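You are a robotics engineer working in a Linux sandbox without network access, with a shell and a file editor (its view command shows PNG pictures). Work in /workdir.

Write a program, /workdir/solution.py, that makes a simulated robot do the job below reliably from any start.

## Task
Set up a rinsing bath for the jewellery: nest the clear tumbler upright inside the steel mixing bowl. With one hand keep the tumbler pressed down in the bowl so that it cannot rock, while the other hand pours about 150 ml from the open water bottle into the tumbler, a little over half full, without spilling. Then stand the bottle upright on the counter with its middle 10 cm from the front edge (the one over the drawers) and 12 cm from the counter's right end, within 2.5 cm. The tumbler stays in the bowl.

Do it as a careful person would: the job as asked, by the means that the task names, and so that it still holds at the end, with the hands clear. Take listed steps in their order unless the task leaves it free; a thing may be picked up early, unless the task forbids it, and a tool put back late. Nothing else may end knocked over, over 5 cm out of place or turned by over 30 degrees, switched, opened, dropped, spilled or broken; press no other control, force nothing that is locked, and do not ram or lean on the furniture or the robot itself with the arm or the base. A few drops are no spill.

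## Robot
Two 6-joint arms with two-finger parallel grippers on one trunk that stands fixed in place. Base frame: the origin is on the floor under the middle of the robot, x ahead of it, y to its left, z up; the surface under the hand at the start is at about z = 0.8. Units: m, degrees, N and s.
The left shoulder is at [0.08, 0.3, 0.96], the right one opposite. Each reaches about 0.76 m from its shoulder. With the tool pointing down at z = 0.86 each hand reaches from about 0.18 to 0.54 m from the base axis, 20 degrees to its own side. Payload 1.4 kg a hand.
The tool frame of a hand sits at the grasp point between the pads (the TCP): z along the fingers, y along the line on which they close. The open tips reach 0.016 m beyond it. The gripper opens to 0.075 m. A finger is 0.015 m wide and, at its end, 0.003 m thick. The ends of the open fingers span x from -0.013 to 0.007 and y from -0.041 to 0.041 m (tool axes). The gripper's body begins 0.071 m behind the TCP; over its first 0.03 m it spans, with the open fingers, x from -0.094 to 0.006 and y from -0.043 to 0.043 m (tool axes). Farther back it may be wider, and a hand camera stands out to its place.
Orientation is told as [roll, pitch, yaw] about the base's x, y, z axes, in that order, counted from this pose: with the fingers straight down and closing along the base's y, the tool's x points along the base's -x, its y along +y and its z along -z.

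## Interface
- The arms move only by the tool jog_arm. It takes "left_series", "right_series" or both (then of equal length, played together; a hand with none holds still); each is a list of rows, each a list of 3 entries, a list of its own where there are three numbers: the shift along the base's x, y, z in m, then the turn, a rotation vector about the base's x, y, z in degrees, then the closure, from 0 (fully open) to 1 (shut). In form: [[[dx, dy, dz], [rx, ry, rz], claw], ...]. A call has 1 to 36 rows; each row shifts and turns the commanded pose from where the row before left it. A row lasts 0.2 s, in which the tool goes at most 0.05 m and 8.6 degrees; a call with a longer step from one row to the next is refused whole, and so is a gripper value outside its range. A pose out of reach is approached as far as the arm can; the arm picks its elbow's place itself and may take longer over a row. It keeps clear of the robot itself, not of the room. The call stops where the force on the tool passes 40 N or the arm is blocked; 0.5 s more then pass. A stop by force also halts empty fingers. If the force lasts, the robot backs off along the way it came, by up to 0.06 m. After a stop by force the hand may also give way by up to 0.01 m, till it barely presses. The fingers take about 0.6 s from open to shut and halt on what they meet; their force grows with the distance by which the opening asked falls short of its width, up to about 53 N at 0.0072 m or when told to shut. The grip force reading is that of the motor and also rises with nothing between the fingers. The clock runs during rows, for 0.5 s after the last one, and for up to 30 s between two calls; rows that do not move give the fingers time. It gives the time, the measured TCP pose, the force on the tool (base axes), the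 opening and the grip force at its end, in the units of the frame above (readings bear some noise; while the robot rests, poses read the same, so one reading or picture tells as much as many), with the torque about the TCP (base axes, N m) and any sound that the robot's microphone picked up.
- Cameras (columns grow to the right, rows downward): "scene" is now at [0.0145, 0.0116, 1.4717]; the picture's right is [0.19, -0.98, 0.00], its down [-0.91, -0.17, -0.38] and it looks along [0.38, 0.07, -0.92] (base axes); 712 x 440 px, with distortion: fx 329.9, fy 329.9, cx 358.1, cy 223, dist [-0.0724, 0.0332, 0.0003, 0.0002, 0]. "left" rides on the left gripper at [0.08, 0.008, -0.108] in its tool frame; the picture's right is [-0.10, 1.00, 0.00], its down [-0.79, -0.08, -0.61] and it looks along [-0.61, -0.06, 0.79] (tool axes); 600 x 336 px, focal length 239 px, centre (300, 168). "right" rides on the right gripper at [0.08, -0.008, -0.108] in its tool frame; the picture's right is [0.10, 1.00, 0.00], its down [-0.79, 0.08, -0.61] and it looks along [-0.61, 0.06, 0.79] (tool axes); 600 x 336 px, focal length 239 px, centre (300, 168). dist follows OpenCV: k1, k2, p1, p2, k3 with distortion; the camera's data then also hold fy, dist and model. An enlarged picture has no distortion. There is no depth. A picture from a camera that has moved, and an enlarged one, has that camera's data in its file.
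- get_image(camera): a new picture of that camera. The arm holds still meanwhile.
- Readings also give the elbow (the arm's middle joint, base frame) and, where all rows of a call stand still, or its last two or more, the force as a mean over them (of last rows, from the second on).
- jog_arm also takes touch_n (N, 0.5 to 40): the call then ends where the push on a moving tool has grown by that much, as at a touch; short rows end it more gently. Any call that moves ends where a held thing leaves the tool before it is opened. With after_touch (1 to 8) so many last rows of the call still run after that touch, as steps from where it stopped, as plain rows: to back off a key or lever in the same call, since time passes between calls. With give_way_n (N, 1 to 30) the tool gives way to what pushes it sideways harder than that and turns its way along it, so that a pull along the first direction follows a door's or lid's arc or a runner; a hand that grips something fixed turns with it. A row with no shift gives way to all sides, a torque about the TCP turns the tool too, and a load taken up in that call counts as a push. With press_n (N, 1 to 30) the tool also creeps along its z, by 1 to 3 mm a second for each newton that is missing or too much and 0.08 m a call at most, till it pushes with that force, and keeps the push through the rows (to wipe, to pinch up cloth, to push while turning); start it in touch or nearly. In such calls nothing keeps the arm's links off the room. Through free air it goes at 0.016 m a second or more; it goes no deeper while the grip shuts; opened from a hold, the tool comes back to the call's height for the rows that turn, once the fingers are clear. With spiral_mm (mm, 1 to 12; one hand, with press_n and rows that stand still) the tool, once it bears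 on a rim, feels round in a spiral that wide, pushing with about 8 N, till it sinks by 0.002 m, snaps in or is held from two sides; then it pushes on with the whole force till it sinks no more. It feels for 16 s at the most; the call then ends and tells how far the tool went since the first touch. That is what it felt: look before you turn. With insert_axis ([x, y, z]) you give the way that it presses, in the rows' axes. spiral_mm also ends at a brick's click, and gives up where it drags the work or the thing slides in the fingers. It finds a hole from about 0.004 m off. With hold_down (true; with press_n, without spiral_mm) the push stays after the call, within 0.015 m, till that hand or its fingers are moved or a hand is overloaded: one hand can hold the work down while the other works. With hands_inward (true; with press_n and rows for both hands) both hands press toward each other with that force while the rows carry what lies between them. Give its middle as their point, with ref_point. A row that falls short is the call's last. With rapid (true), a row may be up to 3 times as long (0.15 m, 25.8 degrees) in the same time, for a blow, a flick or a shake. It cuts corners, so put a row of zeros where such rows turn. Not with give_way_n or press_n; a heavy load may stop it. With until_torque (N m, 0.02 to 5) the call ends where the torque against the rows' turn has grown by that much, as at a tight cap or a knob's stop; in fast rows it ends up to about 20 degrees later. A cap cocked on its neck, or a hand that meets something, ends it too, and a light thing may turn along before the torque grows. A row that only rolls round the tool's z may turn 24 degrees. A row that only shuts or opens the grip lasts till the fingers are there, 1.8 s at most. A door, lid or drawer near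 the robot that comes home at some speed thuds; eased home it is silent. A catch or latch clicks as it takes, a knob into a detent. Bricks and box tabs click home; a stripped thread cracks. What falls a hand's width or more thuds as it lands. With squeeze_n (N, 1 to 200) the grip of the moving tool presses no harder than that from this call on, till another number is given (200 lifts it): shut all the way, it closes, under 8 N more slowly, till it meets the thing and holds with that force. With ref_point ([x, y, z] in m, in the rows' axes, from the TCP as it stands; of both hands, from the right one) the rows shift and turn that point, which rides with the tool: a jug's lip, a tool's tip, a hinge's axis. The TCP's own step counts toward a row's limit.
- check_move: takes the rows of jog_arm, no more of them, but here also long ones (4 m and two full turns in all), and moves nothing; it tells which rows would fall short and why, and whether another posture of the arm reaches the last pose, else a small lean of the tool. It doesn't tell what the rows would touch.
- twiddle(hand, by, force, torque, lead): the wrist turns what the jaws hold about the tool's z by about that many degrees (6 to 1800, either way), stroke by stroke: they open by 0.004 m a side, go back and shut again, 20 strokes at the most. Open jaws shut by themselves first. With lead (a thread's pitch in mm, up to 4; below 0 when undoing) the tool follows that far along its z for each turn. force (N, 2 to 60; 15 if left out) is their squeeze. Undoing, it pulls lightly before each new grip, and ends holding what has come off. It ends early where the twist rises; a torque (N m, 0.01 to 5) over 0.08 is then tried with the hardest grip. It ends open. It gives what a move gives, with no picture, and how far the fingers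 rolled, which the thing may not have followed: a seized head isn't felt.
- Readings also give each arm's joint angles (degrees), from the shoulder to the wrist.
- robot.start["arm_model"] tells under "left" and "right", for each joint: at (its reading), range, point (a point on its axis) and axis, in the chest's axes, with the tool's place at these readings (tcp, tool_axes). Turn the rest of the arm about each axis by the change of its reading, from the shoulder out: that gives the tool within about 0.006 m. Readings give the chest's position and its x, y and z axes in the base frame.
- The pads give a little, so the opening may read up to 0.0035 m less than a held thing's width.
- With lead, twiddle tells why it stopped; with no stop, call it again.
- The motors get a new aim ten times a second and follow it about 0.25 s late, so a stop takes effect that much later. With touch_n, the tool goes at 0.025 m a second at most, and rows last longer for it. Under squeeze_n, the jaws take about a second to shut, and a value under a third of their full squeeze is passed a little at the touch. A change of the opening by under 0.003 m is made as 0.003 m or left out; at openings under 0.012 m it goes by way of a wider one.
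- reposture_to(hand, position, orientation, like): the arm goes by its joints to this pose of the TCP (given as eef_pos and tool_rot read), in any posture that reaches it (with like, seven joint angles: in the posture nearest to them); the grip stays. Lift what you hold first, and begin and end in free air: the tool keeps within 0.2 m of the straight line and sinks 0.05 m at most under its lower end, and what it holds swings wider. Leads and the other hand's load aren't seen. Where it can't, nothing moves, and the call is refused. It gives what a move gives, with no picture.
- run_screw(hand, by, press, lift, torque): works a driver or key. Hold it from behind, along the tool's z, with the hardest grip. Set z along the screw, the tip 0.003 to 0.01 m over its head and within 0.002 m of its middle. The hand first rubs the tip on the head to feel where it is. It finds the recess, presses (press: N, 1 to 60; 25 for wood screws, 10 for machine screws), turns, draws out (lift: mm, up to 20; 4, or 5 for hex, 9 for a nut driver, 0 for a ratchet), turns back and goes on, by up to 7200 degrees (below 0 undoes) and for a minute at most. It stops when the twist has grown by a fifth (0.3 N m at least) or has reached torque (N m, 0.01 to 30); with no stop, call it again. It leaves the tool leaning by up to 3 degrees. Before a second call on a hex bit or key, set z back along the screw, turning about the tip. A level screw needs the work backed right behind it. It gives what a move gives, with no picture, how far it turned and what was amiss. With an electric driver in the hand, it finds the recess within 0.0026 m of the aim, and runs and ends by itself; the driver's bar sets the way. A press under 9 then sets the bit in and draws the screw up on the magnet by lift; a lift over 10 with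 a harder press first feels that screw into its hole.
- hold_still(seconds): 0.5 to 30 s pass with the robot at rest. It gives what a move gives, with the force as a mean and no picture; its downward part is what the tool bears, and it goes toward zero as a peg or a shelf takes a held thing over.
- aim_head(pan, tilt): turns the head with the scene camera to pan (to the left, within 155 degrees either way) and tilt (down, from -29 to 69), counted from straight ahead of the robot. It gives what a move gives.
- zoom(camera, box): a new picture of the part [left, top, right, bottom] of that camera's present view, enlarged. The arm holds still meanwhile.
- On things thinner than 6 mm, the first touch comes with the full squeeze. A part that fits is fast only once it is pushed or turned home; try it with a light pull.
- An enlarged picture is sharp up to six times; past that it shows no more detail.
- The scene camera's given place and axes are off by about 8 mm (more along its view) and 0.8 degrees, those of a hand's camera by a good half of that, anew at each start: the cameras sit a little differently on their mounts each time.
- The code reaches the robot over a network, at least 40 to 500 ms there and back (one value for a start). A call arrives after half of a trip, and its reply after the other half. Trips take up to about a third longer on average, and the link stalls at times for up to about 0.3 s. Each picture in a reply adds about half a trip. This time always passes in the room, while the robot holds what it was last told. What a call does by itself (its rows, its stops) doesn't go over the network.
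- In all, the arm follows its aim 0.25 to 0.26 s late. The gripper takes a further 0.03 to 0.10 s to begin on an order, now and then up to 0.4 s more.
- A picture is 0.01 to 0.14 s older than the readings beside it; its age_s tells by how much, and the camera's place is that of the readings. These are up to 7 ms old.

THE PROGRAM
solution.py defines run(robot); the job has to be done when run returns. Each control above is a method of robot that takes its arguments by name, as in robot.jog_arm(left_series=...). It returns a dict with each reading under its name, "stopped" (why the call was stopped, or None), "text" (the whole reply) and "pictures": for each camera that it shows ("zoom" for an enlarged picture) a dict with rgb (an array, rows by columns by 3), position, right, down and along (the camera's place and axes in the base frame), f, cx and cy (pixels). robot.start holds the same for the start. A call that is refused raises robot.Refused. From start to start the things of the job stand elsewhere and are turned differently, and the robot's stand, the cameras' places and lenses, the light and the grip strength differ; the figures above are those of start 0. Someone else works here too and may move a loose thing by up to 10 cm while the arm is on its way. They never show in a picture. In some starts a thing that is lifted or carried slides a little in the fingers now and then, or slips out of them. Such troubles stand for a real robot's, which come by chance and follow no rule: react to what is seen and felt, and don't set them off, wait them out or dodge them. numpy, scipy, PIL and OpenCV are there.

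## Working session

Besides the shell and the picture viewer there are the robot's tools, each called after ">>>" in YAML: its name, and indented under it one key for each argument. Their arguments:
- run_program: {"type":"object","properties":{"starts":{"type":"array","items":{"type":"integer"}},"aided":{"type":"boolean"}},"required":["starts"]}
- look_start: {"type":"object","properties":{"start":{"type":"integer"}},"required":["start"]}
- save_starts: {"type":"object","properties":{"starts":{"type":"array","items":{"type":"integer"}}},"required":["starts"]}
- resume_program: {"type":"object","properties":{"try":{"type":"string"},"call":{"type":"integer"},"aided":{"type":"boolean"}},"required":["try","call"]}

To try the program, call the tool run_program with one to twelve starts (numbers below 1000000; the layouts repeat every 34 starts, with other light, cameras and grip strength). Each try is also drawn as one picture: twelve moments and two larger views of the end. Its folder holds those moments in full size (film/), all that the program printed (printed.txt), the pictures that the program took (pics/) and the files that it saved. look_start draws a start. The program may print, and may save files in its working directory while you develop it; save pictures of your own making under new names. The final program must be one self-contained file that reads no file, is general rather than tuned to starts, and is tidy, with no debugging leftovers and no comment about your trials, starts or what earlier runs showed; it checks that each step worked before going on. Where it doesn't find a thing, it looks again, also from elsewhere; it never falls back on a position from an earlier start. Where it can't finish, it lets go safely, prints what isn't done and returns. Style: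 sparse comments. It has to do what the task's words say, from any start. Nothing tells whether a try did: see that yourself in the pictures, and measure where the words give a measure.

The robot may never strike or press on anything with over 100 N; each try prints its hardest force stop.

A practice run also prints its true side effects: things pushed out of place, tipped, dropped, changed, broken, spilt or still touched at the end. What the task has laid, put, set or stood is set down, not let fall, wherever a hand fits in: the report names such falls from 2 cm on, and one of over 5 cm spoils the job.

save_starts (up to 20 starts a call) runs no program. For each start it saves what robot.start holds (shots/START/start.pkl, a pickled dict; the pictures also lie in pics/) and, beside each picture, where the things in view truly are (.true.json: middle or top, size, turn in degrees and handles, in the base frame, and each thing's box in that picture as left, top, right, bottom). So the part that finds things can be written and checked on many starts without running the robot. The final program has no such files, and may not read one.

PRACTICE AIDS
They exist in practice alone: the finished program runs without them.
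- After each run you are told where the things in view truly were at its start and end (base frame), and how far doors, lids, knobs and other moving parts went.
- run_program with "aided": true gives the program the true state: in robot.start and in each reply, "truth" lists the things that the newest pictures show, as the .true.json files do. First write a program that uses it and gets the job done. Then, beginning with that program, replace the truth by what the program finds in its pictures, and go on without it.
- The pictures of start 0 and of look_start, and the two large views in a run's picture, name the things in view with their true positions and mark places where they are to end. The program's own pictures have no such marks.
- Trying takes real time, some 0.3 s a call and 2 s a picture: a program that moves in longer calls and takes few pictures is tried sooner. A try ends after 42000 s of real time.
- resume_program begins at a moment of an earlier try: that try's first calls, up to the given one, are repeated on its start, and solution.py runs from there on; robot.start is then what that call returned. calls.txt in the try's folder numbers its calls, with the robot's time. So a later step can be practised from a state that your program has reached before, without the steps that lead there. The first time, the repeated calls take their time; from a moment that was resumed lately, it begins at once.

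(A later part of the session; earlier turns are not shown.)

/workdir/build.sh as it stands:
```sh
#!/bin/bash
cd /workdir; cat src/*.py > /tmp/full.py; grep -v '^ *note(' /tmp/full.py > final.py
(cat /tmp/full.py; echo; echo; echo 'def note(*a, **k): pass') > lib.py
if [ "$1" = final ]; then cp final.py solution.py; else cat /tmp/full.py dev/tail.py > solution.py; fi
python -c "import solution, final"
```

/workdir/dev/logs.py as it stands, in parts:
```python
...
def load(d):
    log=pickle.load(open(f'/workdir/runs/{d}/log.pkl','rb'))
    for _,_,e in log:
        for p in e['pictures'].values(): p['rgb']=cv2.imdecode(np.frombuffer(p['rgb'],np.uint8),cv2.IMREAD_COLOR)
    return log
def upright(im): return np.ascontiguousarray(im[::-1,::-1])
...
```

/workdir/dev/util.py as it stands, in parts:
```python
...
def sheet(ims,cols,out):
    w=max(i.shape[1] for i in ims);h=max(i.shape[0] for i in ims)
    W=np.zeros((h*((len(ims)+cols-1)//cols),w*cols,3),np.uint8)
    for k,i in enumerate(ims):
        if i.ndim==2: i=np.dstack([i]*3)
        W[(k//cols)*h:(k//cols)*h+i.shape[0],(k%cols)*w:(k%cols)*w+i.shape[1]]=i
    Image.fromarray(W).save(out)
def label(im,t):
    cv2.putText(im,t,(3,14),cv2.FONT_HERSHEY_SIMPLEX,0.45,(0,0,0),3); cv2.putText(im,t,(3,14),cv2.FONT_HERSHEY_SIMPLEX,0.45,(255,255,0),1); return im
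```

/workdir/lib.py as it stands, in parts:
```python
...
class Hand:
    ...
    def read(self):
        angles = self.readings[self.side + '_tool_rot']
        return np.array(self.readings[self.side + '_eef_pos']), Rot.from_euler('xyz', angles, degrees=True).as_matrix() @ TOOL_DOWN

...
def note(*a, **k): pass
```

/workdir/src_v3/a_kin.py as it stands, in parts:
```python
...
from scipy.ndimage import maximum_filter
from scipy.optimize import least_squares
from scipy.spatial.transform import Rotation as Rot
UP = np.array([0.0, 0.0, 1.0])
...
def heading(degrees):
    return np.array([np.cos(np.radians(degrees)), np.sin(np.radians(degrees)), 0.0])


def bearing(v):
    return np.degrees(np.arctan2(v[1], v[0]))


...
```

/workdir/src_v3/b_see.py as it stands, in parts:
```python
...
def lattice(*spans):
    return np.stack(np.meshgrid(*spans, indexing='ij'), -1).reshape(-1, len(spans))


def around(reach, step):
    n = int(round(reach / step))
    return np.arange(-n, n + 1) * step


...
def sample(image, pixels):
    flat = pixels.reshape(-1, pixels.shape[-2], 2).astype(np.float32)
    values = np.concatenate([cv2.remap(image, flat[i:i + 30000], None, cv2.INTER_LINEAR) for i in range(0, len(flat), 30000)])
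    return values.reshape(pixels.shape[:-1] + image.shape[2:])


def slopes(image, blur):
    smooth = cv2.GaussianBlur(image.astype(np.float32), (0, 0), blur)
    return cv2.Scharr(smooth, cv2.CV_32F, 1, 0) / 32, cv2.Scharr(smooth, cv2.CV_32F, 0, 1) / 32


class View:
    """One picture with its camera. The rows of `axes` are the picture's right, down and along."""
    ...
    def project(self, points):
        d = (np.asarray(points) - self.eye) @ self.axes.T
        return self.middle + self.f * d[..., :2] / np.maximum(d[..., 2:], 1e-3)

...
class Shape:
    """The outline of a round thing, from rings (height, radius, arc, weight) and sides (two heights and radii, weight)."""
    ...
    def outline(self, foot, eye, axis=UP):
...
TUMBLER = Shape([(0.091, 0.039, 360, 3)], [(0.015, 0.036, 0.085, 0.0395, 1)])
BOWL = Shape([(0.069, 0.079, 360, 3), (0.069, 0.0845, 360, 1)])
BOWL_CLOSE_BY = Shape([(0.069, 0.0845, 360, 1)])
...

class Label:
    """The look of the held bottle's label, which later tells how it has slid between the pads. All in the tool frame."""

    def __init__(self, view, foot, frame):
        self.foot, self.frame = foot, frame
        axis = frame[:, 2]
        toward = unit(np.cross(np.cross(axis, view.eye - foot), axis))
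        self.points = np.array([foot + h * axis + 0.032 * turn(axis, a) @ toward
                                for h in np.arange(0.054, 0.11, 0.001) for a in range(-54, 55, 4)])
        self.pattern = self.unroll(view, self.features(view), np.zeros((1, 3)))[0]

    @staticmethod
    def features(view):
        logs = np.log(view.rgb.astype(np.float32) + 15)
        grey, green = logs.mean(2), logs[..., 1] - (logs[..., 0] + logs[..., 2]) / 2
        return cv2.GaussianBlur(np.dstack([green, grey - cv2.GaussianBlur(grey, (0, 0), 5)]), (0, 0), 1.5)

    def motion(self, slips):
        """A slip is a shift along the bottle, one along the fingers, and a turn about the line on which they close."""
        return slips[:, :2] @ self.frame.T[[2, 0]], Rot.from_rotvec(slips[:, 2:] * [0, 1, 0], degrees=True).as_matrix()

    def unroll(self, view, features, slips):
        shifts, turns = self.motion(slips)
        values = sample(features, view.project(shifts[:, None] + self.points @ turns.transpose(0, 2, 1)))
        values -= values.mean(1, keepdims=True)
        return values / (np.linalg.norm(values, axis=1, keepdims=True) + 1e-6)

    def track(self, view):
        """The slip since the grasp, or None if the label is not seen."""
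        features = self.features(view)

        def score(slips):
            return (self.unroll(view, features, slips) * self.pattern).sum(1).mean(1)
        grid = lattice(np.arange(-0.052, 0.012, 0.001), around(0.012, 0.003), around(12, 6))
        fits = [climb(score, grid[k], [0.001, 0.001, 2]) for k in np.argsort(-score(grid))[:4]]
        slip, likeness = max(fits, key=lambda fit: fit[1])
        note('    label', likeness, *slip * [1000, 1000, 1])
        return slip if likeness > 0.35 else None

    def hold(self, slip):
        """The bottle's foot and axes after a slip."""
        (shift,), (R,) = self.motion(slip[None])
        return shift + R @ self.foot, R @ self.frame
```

```bash
cd /workdir; python - <<'E'
import re
s=open('src/b_see.py').read()
i=s.index('class Label:')
s=s[:i]+'''class Label:
    """The look of the held bottle's label, which later tells how it has slid between the pads. All in the tool frame.

    A slip is a shift along the bottle, one along the fingers, a turn about the line on which they close,
    a turn about the bottle's axis and a shift across the fingers."""
    STEP = np.array([0.001, 0.001, 1, 2, 0.001])
    COARSE, FINE = 2.5, 0.8

    def __init__(self, view, foot, frame):
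        self.foot, self.frame = foot, frame
        grid = lattice([0], around(0.005, 0.00025), [0], [0], around(0.003, 0.00025))
        self.zero = grid[np.argmax(self.flank_fit(view)(grid) - (grid[:, 1] / 0.02) ** 2)]
        facing = bearing((view.eye - foot) @ frame)
        self.points = {blur: np.array([h * UP + 0.032 * heading(facing + a) for h in np.arange(0.055, 0.109, rise) for a in around(44, arc)])
                       for blur, rise, arc in ((self.COARSE, 0.0025, 8), (self.FINE, 0.001, 3))}
        self.patterns = {blur: self.unroller(view, blur)(self.zero[None])[0] for blur in self.points}

    def poses(self, slips):
        turns = Rot.from_rotvec(slips[:, 2:3] * [0, 1, 0], degrees=True).as_matrix()
        return slips[:, [1, 4, 0]] @ self.frame.T + turns @ self.foot, turns @ self.frame

    def hold(self, slip):
        """The bottle's foot and axes after a slip."""
        (foot,), (frame,) = self.poses(slip[None] * [1, 1, 1, 0, 0])
        return foot, frame

    def flank_fit(self, view):
        edges = np.linalg.norm(slopes(np.log(view.rgb.astype(np.float32) + 15), 0.8)[0], axis=2)

        def score(slips):
            feet, frames = self.poses(slips)
            return np.tanh(sample(edges, view.project(FLANKS.outline(feet, view.eye, frames[..., 2])[0])) / 0.4).mean(-1)
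        return score

    def unroller(self, view, blur):
        logs = np.log(view.rgb.astype(np.float32) + 15)
        grey, green = logs.mean(2), logs[..., 1] - (logs[..., 0] + logs[..., 2]) / 2
        features = cv2.GaussianBlur(np.dstack([green, grey - cv2.GaussianBlur(grey, (0, 0), 3 * blur)]), (0, 0), blur)

        def unroll(slips):
            feet, frames = self.poses(slips)
            frames = frames @ Rot.from_rotvec(slips[:, 3:4] * UP, degrees=True).as_matrix()
            values = sample(features, view.project(feet[:, None] + self.points[blur] @ frames.transpose(0, 2, 1)))
            values -= values.mean(1, keepdims=True)
            return values / (np.linalg.norm(values, axis=1, keepdims=True) + 1e-6)
        return unroll

    def track(self, view, last):
        """The slip since the grasp, or None if the label is not seen."""
        flanks, unroll = self.flank_fit(view), {blur: self.unroller(view, blur) for blur in self.points}

        def score(slips, blur):
            return (unroll[blur](slips) * self.patterns[blur]).sum(1).mean(1) + 0.3 * flanks(slips)

        def polish(slip, blur):
            start = slip / self.STEP
            options = dict(initial_simplex=start + np.eye(6, 5, -1) * blur, xatol=0.05 * blur, fatol=1e-4)
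            fit = minimize(lambda x: -score(x[None] * self.STEP, blur)[0], start, method='Nelder-Mead', options=options)
            return fit.x * self.STEP, -fit.fun
        grid = self.zero + lattice(np.arange(-0.06, 0.013, 0.003), around(0.024, 0.004), around(24, 8), around(24, 12), [0])
        rough = np.concatenate([score(part, self.COARSE) for part in np.array_split(grid, 10)])
        seeds = [polish(grid[k], self.COARSE)[0] for k in np.argsort(-rough)[:3]] + [self.zero + last]
        slip, likeness = max((polish(seed, self.FINE) for seed in seeds), key=lambda fit: fit[1])
        note('    label', likeness, *(slip - self.zero) * [1000, 1000, 1, 1, 1000])
        return slip - self.zero if likeness > 0.45 else None
'''
s=s.replace('''BOWL = Shape([(0.069, 0.079''','''FLANKS = Shape([], [(0.058, 0.032, 0.071, 0.032, 1), (0.072, 0.032, 0.085, 0.032, 1)])
BOWL = Shape([(0.069, 0.079''')
open('src/b_see.py','w').write(s)
s=open('src/a_kin.py').read().replace('import least_squares','import least_squares, minimize'); open('src/a_kin.py','w').write(s)
E
./build.sh
cat > dev/lab9.py <<'E'
import sys,time,pickle; sys.path[:0]=['/workdir/dev','/workdir']
import lib; from lib import *
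def mk(d):
    v=View.__new__(View); v.rgb=d['rgb']; v.eye=d['eye']; v.axes=d['axes']; v.f=d['f']; v.middle=d['middle']; v.grey=cv2.cvtColor(v.rgb,cv2.COLOR_RGB2GRAY); v.free=np.ones(v.grey.shape,np.float32); v.maps={}; v.n=d['n']; v.d=d; return v
last=[]
lib.note=lambda t,*a:last.append(a)
if __name__=='__main__':
  for d in sys.argv[1:]:
    for g in pickle.load(open(f'/tmp/lab_{d}.pkl','rb')):
        vs=[mk(v) for v in g['views']]
        if len(vs)<2: continue
        L=Label(vs[0],g['foot'],g['frame']); x=np.zeros(5); last.clear(); t=time.process_time()
        for v in vs[1:]:
            y=L.track(v,x); x=x if y is None else y
        print(d,vs[0].n,np.round(L.zero[[1,4]]*1000,1),f'{(time.process_time()-t)/len(last):.1f}s'); A=np.array(last)
        print('   n    ',' '.join(f'{v.n:5d}' for v in vs[1:]))
        for k,nm in enumerate(['like ','along','depth','rot  ','spin ']): print('  ',nm,' '.join(f'{a:5.2f}' if k==0 else f'{a:5.1f}' for a in A[:,k]),flush=True)
E
(python dev/lab9.py 015_start1029 015_start1031 015_start1033 > /tmp/o1.txt &  python dev/lab9.py 015_start1024 015_start1032 015_start1023 > /tmp/o2.txt; wait); cat /tmp/o1.txt /tmp/o2.txt
```

```text
015_start1029 60 [1.2 0.5] 1.1s
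   n        65    66    71
   like   0.72  0.72  0.73
   along -45.3 -45.3 -45.2
   depth -19.3 -19.3 -19.2
   rot     8.4   8.6   8.5
   spin  -18.3 -18.3   1.2
015_start1029 98 [1.5 0.5] 1.2s
   n       103   130   133   137   140   159   161   165
   like   1.16  1.15  1.15  1.13  1.11  1.13  1.08  0.70
   along   0.1  -6.3  -6.1  -7.2  -6.9  -9.2  -9.3 -18.5
   depth  -0.0  -1.7  -1.5   0.9   1.2   2.8   3.0  12.8
   rot    -0.6  -1.5  -1.8  -5.1  -5.3  -9.3  -9.2  -5.5
   spin    0.0   5.6   5.6   5.7   6.1   5.3   5.8   2.8
015_start1029 206 [0.2 0.5] 1.2s
   n       209   231   233   237   240   259   262   266   269   282   287
   like   1.17  1.16  1.16  1.15  1.16  1.16  1.16  1.14  1.13  1.10  1.11
   along  -0.0  -0.5  -0.4  -0.6  -0.2  -1.9  -1.7  -1.8  -1.7  -9.3  -9.1
   depth   0.1  -0.3  -0.2  -0.1   0.2  -1.9  -1.7  -1.7  -1.6  -2.7  -2.8
   rot    -1.4  -1.0  -1.2  -1.2  -1.4  -1.5  -2.0  -1.8  -1.9  -2.8  -3.0
   spin    0.3   0.1   0.1   0.2   0.5   6.0   5.8   5.9   6.1   8.2   8.4
015_start1031 94 [ 3.8 -0.2] 1.1s
   n       101   102   108
   like   0.52  0.52  0.51
   along  15.7  15.7  16.2
   depth -20.3 -20.1 -19.8
   rot     6.2   6.2   5.2
   spin    6.6   7.0   7.1
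015_start1033 57 [-0.8  0. ] 1.2s
   n        63    64    68
   like   1.07  1.07  1.02
   along -28.7 -28.8 -28.4
   depth -27.0 -27.2 -26.8
   rot    15.3  15.4  15.0
   spin    0.0   0.1  -0.4
015_start1033 88 [1.8 0.5] 1.1s
   n        93   111   114   118   121   142   145   150   153   154   158
   like   1.17  1.14  1.17  1.15  1.14  1.11  1.09  1.08  1.08  1.08  1.06
   along   0.0  -1.2  -1.5  -1.3  -1.9 -15.7 -16.5 -16.7 -16.8 -16.9 -17.3
   depth  -0.2   0.0  -0.3  -0.2   0.2   0.0   1.6   1.6   1.8   1.7   1.3
   rot    -1.3  -1.6  -1.1  -1.4  -2.0  -4.7  -8.2  -7.7  -7.2  -7.0  -6.7
   spin   -0.0   7.5   7.7   7.7  11.1  12.2  12.2  12.2  12.1  12.1  12.4
015_start1033 178 [2.  0.5] 1.2s
   n       183   196   200
   like   1.16  1.15  1.15
   along   0.1  -2.4  -4.8
   depth   0.1  -0.1  -0.2
   rot    -0.2  -0.6  -1.4
   spin   -0.3  -0.1  -0.1
015_start1024 93 [-1.8  0. ] 1.2s
   n        99   120   122   126   129   148   151   156   159   173   177
   like   1.16  1.14  1.14  1.08  1.14  1.12  1.10  1.04  1.10  1.08  1.10
   along   0.4  -0.3  -0.2  -0.2  -0.7  -1.8  -1.8  -1.8  -1.6  -1.5  -1.5
   depth   0.3  -0.5  -0.6  -0.6  -1.2  -3.4  -3.6  -3.9  -3.0  -5.2  -5.3
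   rot    -0.9  -0.3  -0.3  -0.4  -2.9  -2.7  -3.1  -3.4  -3.1  -4.1  -4.1
   spin    0.3   0.1   1.2   1.5   2.6   6.2   5.9   5.7   6.6   9.0  11.3
015_start1024 197 [0.5 0. ] 1.2s
   n       199   201
   like   1.14  1.14
   along   0.9   0.7
   depth   0.6   0.5
   rot    -1.4  -1.1
   spin    0.7   0.6
015_start1032 60 [-0.8  0.2] 1.2s
   n        66    87    89    94    97   115   118   122   125   144   147   151   154   167   171
   like   1.20  1.14  1.15  1.12  1.16  1.15  1.14  1.11  1.13  1.15  1.13  1.10  1.08  1.10  1.11
   along   0.5  -2.0  -2.0  -2.1  -2.0  -2.9  -2.5  -2.7  -2.7  -4.8  -4.6  -4.6  -5.5  -4.7 -11.4
   depth   0.3  -1.8  -1.9  -2.0  -1.8  -2.4  -2.5  -2.4  -2.4  -1.4  -1.1  -1.0  -2.0  -1.3  -0.5
   rot    -1.7  -1.5  -1.5  -1.4  -1.2  -1.8  -2.2  -2.2  -2.0  -6.8  -7.2  -7.0  -5.4  -7.1  -8.8
   spin    0.1   4.9   7.5   7.3   7.4  10.7  10.5  10.3  10.6  12.3  12.1  12.1  12.2  12.8  13.4
015_start1023 60 [-1.5  0.5] 1.1s
   n        65    88    90    94    97   115   117   121   124   137   142
   like   1.23  1.18  1.15  1.14  1.22  1.18  1.13  1.13  1.22  1.22  1.18
   along   0.1  -0.1   0.2   0.3   0.3  -0.0   0.4   0.4   0.2   0.4  -0.2
   depth   0.1  -0.4   0.0  -0.0   0.1  -0.2   0.0   0.1  -0.1   0.1  -0.1
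   rot    -0.8  -0.4  -1.0  -0.9  -0.9  -0.6  -1.2  -1.2  -0.7  -0.8  -0.4
   spin   -0.1   0.1  -0.1  -0.1  -0.1   0.1  -0.1  -0.1  -0.0  -0.0   0.1
```

```bash
cd /workdir; python - <<'E'
import sys; sys.path[:0]=['/workdir/dev']
from logs import *
ims=[]
for d,ns in (('015_start1029',(60,65,161,165)),('015_start1031',(94,101)),('015_start1033',(57,63))):
    log=load(d)
    ims+=[label(upright(list(log[n][2]['pictures'].values())[0]['rgb']),f'{d[-4:]} {n}') for n in ns]
sheet(ims,2,'/workdir/view/a.png')
E
```

```text
(no output)
```

View /workdir/view/a.png

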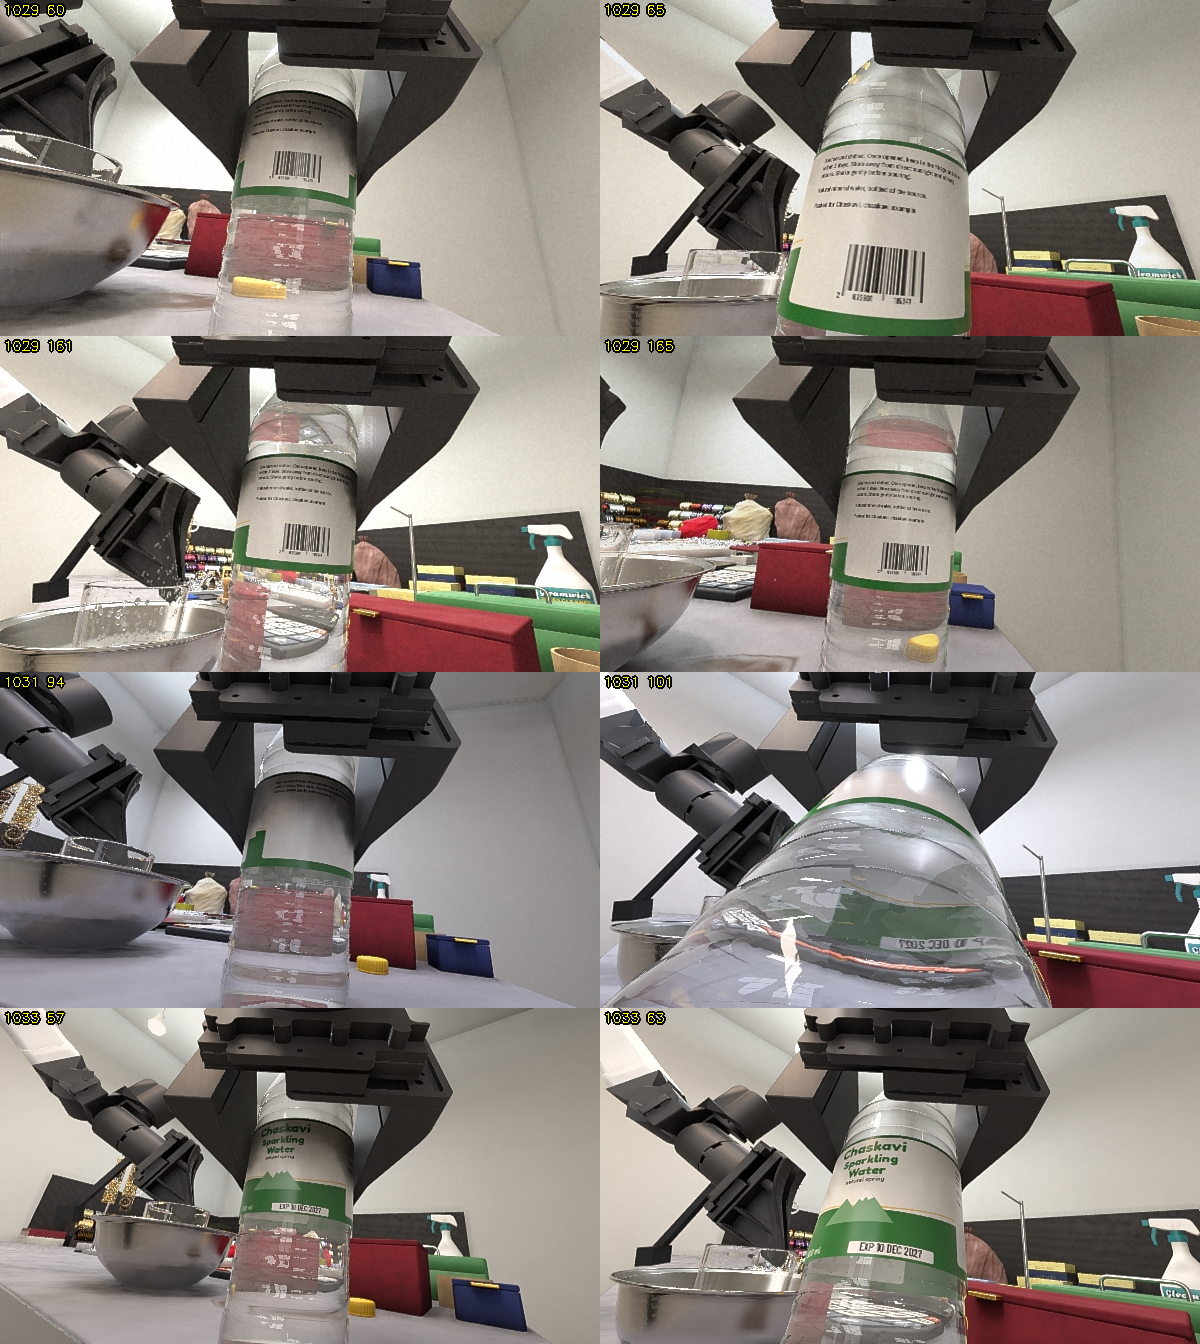

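```bash
cd /workdir; python - <<'E'
s=open('src/b_see.py').read()
s=s.replace('''        return slips[:, [1, 4, 0]] @ self.frame.T + turns @ self.foot, turns @ self.frame
''','''        return np.einsum('nij,nj->ni', turns, self.foot + slips[:, [1, 4, 0]] @ self.frame.T), turns @ self.frame
''')
open('src/b_see.py','w').write(s)
E
./build.sh
cat > dev/lab10.py <<'E'
import sys; sys.path[:0]=['/workdir/dev','/workdir']
from lab9 import *
from scipy.optimize import minimize
for d,gn,n in (('015_start1029',98,165),('015_start1029',60,65),('015_start1031',94,101),('015_start1031',94,108)):
    g=[g for g in pickle.load(open(f'/tmp/lab_{d}.pkl','rb')) if g['views'][0]['n']==gn][0]
    vs=[mk(v) for v in g['views']]; self=L=Label(vs[0],g['foot'],g['frame']); view=[v for v in vs if v.n==n][0]
    flanks, unroll = self.flank_fit(view), {blur: self.unroller(view, blur) for blur in self.points}
    def score(slips, blur): return (unroll[blur](slips) * self.patterns[blur]).sum(1).mean(1) + 0.3 * flanks(slips)
    def polish(slip, blur):
        start = slip / self.STEP
        fit = minimize(lambda x: -score(x[None] * self.STEP, blur)[0], start, method='Nelder-Mead', options=dict(initial_simplex=start + np.eye(6, 5, -1) * blur, xatol=0.05 * blur, fatol=1e-4))
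        return fit.x * self.STEP, -fit.fun
    grid = self.zero + lattice(np.arange(-0.06, 0.013, 0.003), around(0.028, 0.004), around(48, 8), around(24, 12), [0])
    rough = np.concatenate([score(part, self.COARSE) for part in np.array_split(grid, 20)])
    print(d,n)
    for k in np.argsort(-rough)[:10]:
        a,sa=polish(grid[k],2.5); b,sb=polish(a,.8); U=[1000,1000,1,1,1000]
        print('  ',np.round((grid[k]-L.zero)*U,0),round(rough[k],2),np.round((a-L.zero)*U,1),round(sa,2),np.round((b-L.zero)*U,1),round(sb,2))
E
python dev/lab10.py
```

```text
015_start1029 165
   [-15.   0. -16.   0.   0.] 0.89 [-15.8   0.5 -12.4   5.6  -0.3] 0.97 [-16.6   1.  -11.    5.7  -0.3] 1.04
   [-18.   4.  -8.   0.   0.] 0.89 [-15.8   0.5 -12.4   5.5  -0.3] 0.97 [-16.6   0.9 -11.2   5.7  -0.2] 1.04
   [-18.   4.  -8.  12.   0.] 0.85 [-17.8   5.4  -8.7   7.    0.8] 0.95 [-16.7   1.1 -10.8   5.8  -0.2] 1.04
   [-15.   0. -16.  12.   0.] 0.85 [-15.8   0.5 -12.4   5.5  -0.3] 0.97 [-16.5   1.1 -11.2   6.   -0.1] 1.04
   [-21.  16.   0.   0.   0.] 0.84 [-20.7  13.4  -0.6   2.    0.3] 0.85 [-21.   11.5  -0.6   3.9   0.8] 0.67
   [-18.   8.  -8.   0.   0.] 0.82 [-17.6   4.9  -9.5   7.    0.8] 0.95 [-16.7   1.1 -11.    5.9  -0.2] 1.04
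   [-12.   0. -24.   0.   0.] 0.82 [-15.8   0.5 -12.5   5.5  -0.3] 0.97 [-16.3   0.8 -11.8   5.6  -0.3] 1.04
   [-15.   4. -16.   0.   0.] 0.82 [-15.6   0.2 -13.2   5.3  -0.3] 0.97 [-16.7   1.  -11.    5.9  -0.2] 1.04
   [-21.  12.   0.   0.   0.] 0.8 [-20.7  13.8  -0.3   1.7   0.3] 0.85 [-20.8  11.   -1.4   3.9   0.8] 0.67
   [-15.   0. -16.  24.   0.] 0.8 [-17.3   4.5 -10.6  24.3   0.8] 0.86 [-16.7   1.3 -10.9  23.   -0. ] 0.86
015_start1029 65
   [-39. -28.   0.   0.   0.] 0.8 [-39.3 -28.5   0.2   5.    0.2] 0.87 [-41.4 -26.4   2.8   3.9   0.2] 1.0
   [-39. -28.   0. -12.   0.] 0.74 [-39.2 -28.4   0.1  -5.8   0.2] 0.85 [-39.5 -27.7   0.4  -4.1   0.4] 0.83
   [-39. -28.   0.  12.   0.] 0.73 [-39.5 -28.7   0.6   9.7   2.5] 0.82 [-39.6 -27.    0.7   7.    1.7] 0.84
   [-45. -24.   8.   0.   0.] 0.73 [-44.1 -23.3   7.1   4.8   0.4] 0.84 [-41.5 -26.3   2.9   4.    0.2] 1.0
   [-48. -12.   8. -24.   0.] 0.69 [-47.4 -12.4   8.4 -22.9   0.5] 0.82 [-47.3 -12.6   8.2 -23.5   0.5] 0.7
   [-39. -28.   0. -24.   0.] 0.69 [-38.8 -28.7  -0.3  -5.7   0.2] 0.85 [-39.2 -27.8   0.1  -4.    0.4] 0.82
   [-42. -16.   0.  24.   0.] 0.68 [-42.7 -19.1   2.2  25.6   0.6] 0.87 [-43.  -18.8   2.5  25.1   0.5] 0.74
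   [-51. -12.  16.   0.   0.] 0.67 [-51.5 -12.6  15.7   2.    0.1] 0.72 [-52.  -12.5  15.7   3.2   0.1] 0.59
   [-51.  -4.  16. -24.   0.] 0.67 [-47.  -13.    7.9 -15.    0.6] 0.83 [-47.5 -12.2   8.5 -14.1   0.6] 0.7
   [-42. -20.   0. -24.   0.] 0.67 [-42.6 -18.9   2.1 -18.7   0.5] 0.83 [-43.  -18.8   2.5 -17.9   0.5] 0.71
015_start1031 101
   [-45. -24.  40.   0.   0.] 0.63 [-53.5 -23.9  42.    1.1  -0.8] 0.76 [-53.4 -24.2  41.7  -1.6  -0.8] 0.73
   [-45. -24.  40. -12.   0.] 0.57 [-53.1 -24.   41.9   1.   -0.8] 0.76 [-53.9 -24.6  41.6  -1.5  -1. ] 0.75
   [ -3. -20.  24.   0.   0.] 0.56 [ -1.4 -20.5  22.7   1.2   0.8] 0.58 [ -1.7 -20.   23.    1.2   1.2] 0.43
   [  6. -20.  16.   0.   0.] 0.55 [  5.5 -17.2  19.7   4.2  -0.2] 0.59 [  8.  -17.1  17.    2.5   1.2] 0.46
   [  3. -16.  24.   0.   0.] 0.55 [  5.1 -17.5  19.8   4.3  -0.2] 0.59 [  5.4 -18.1  18.8   4.6   1.7] 0.45
   [  6. -20.  16.  12.   0.] 0.54 [  9.  -14.8  18.7   3.9  -0.1] 0.59 [  8.6 -14.   19.9   1.9   0.9] 0.45
   [  9. -16.  16.   0.   0.] 0.53 [ 11.4 -13.4  17.8   2.8   0.2] 0.6 [ 18.  -12.4   9.9   4.2   2.7] 0.51
   [ -3. -20.  24.  12.   0.] 0.53 [  2.1 -18.6  21.6   0.6   1. ] 0.58 [  2.1 -18.3  21.6   0.9   1.2] 0.43
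   [ -9. -24.  24.   0.   0.] 0.53 [ -8.6 -24.5  23.1  10.8  -2.7] 0.59 [ -8.3 -25.7  22.2  10.5  -1. ] 0.44
   [-30. -28.  32. -12.   0.] 0.52 [-31.  -28.4  32.6  -9.3   1.2] 0.6 [-30.9 -28.3  32.5 -12.    1.7] 0.53
015_start1031 108
   [ -9. -24.  24.   0.   0.] 0.58 [-12.2 -25.7  24.3  12.7  -2.4] 0.64 [-11.8 -25.5  23.9  11.8  -2.4] 0.43
   [ -3. -20.  24.   0.   0.] 0.57 [ -3.1 -21.8  21.2  10.2  -3. ] 0.62 [ -2.6 -22.2  20.5  10.7  -1.3] 0.44
   [ -9. -24.  24.  12.   0.] 0.57 [-11.4 -25.5  24.   12.1  -2.4] 0.63 [-11.5 -26.6  23.   13.9  -1.8] 0.43
   [  9. -16.  16.   0.   0.] 0.57 [  8.8 -14.8  17.5   9.8  -2.3] 0.61 [ 11.1 -13.5  16.3   9.6  -0.5] 0.45
   [  9. -16.  16.  12.   0.] 0.56 [  8.  -15.   18.   10.   -2.2] 0.61 [  9.5 -15.1  16.3   9.   -0.4] 0.45
   [-45. -24.  40.   0.   0.] 0.56 [-51.4 -23.3  41.8  -0.3  -1.2] 0.69 [-51.6 -23.3  41.8   1.4  -1.1] 0.63
   [  6. -20.  16.   0.   0.] 0.55 [  3.3 -17.9  18.6  16.   -4.5] 0.62 [  4.  -18.6  16.8  17.3  -4. ] 0.41
   [ -3. -20.  24.  12.   0.] 0.55 [  0.2 -19.9  20.4  10.2  -2.5] 0.62 [  0.8 -20.4  19.6  10.9  -0.6] 0.44
   [  6. -20.  16.  12.   0.] 0.54 [  2.4 -18.4  18.9  15.5  -4.3] 0.62 [  2.8 -19.8  17.5  17.   -2.6] 0.41
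   [-45. -24.  40. -12.   0.] 0.54 [-50.9 -23.2  41.7  -0.4  -1.2] 0.69 [-51.5 -23.3  41.7   1.6  -1.2] 0.63
```

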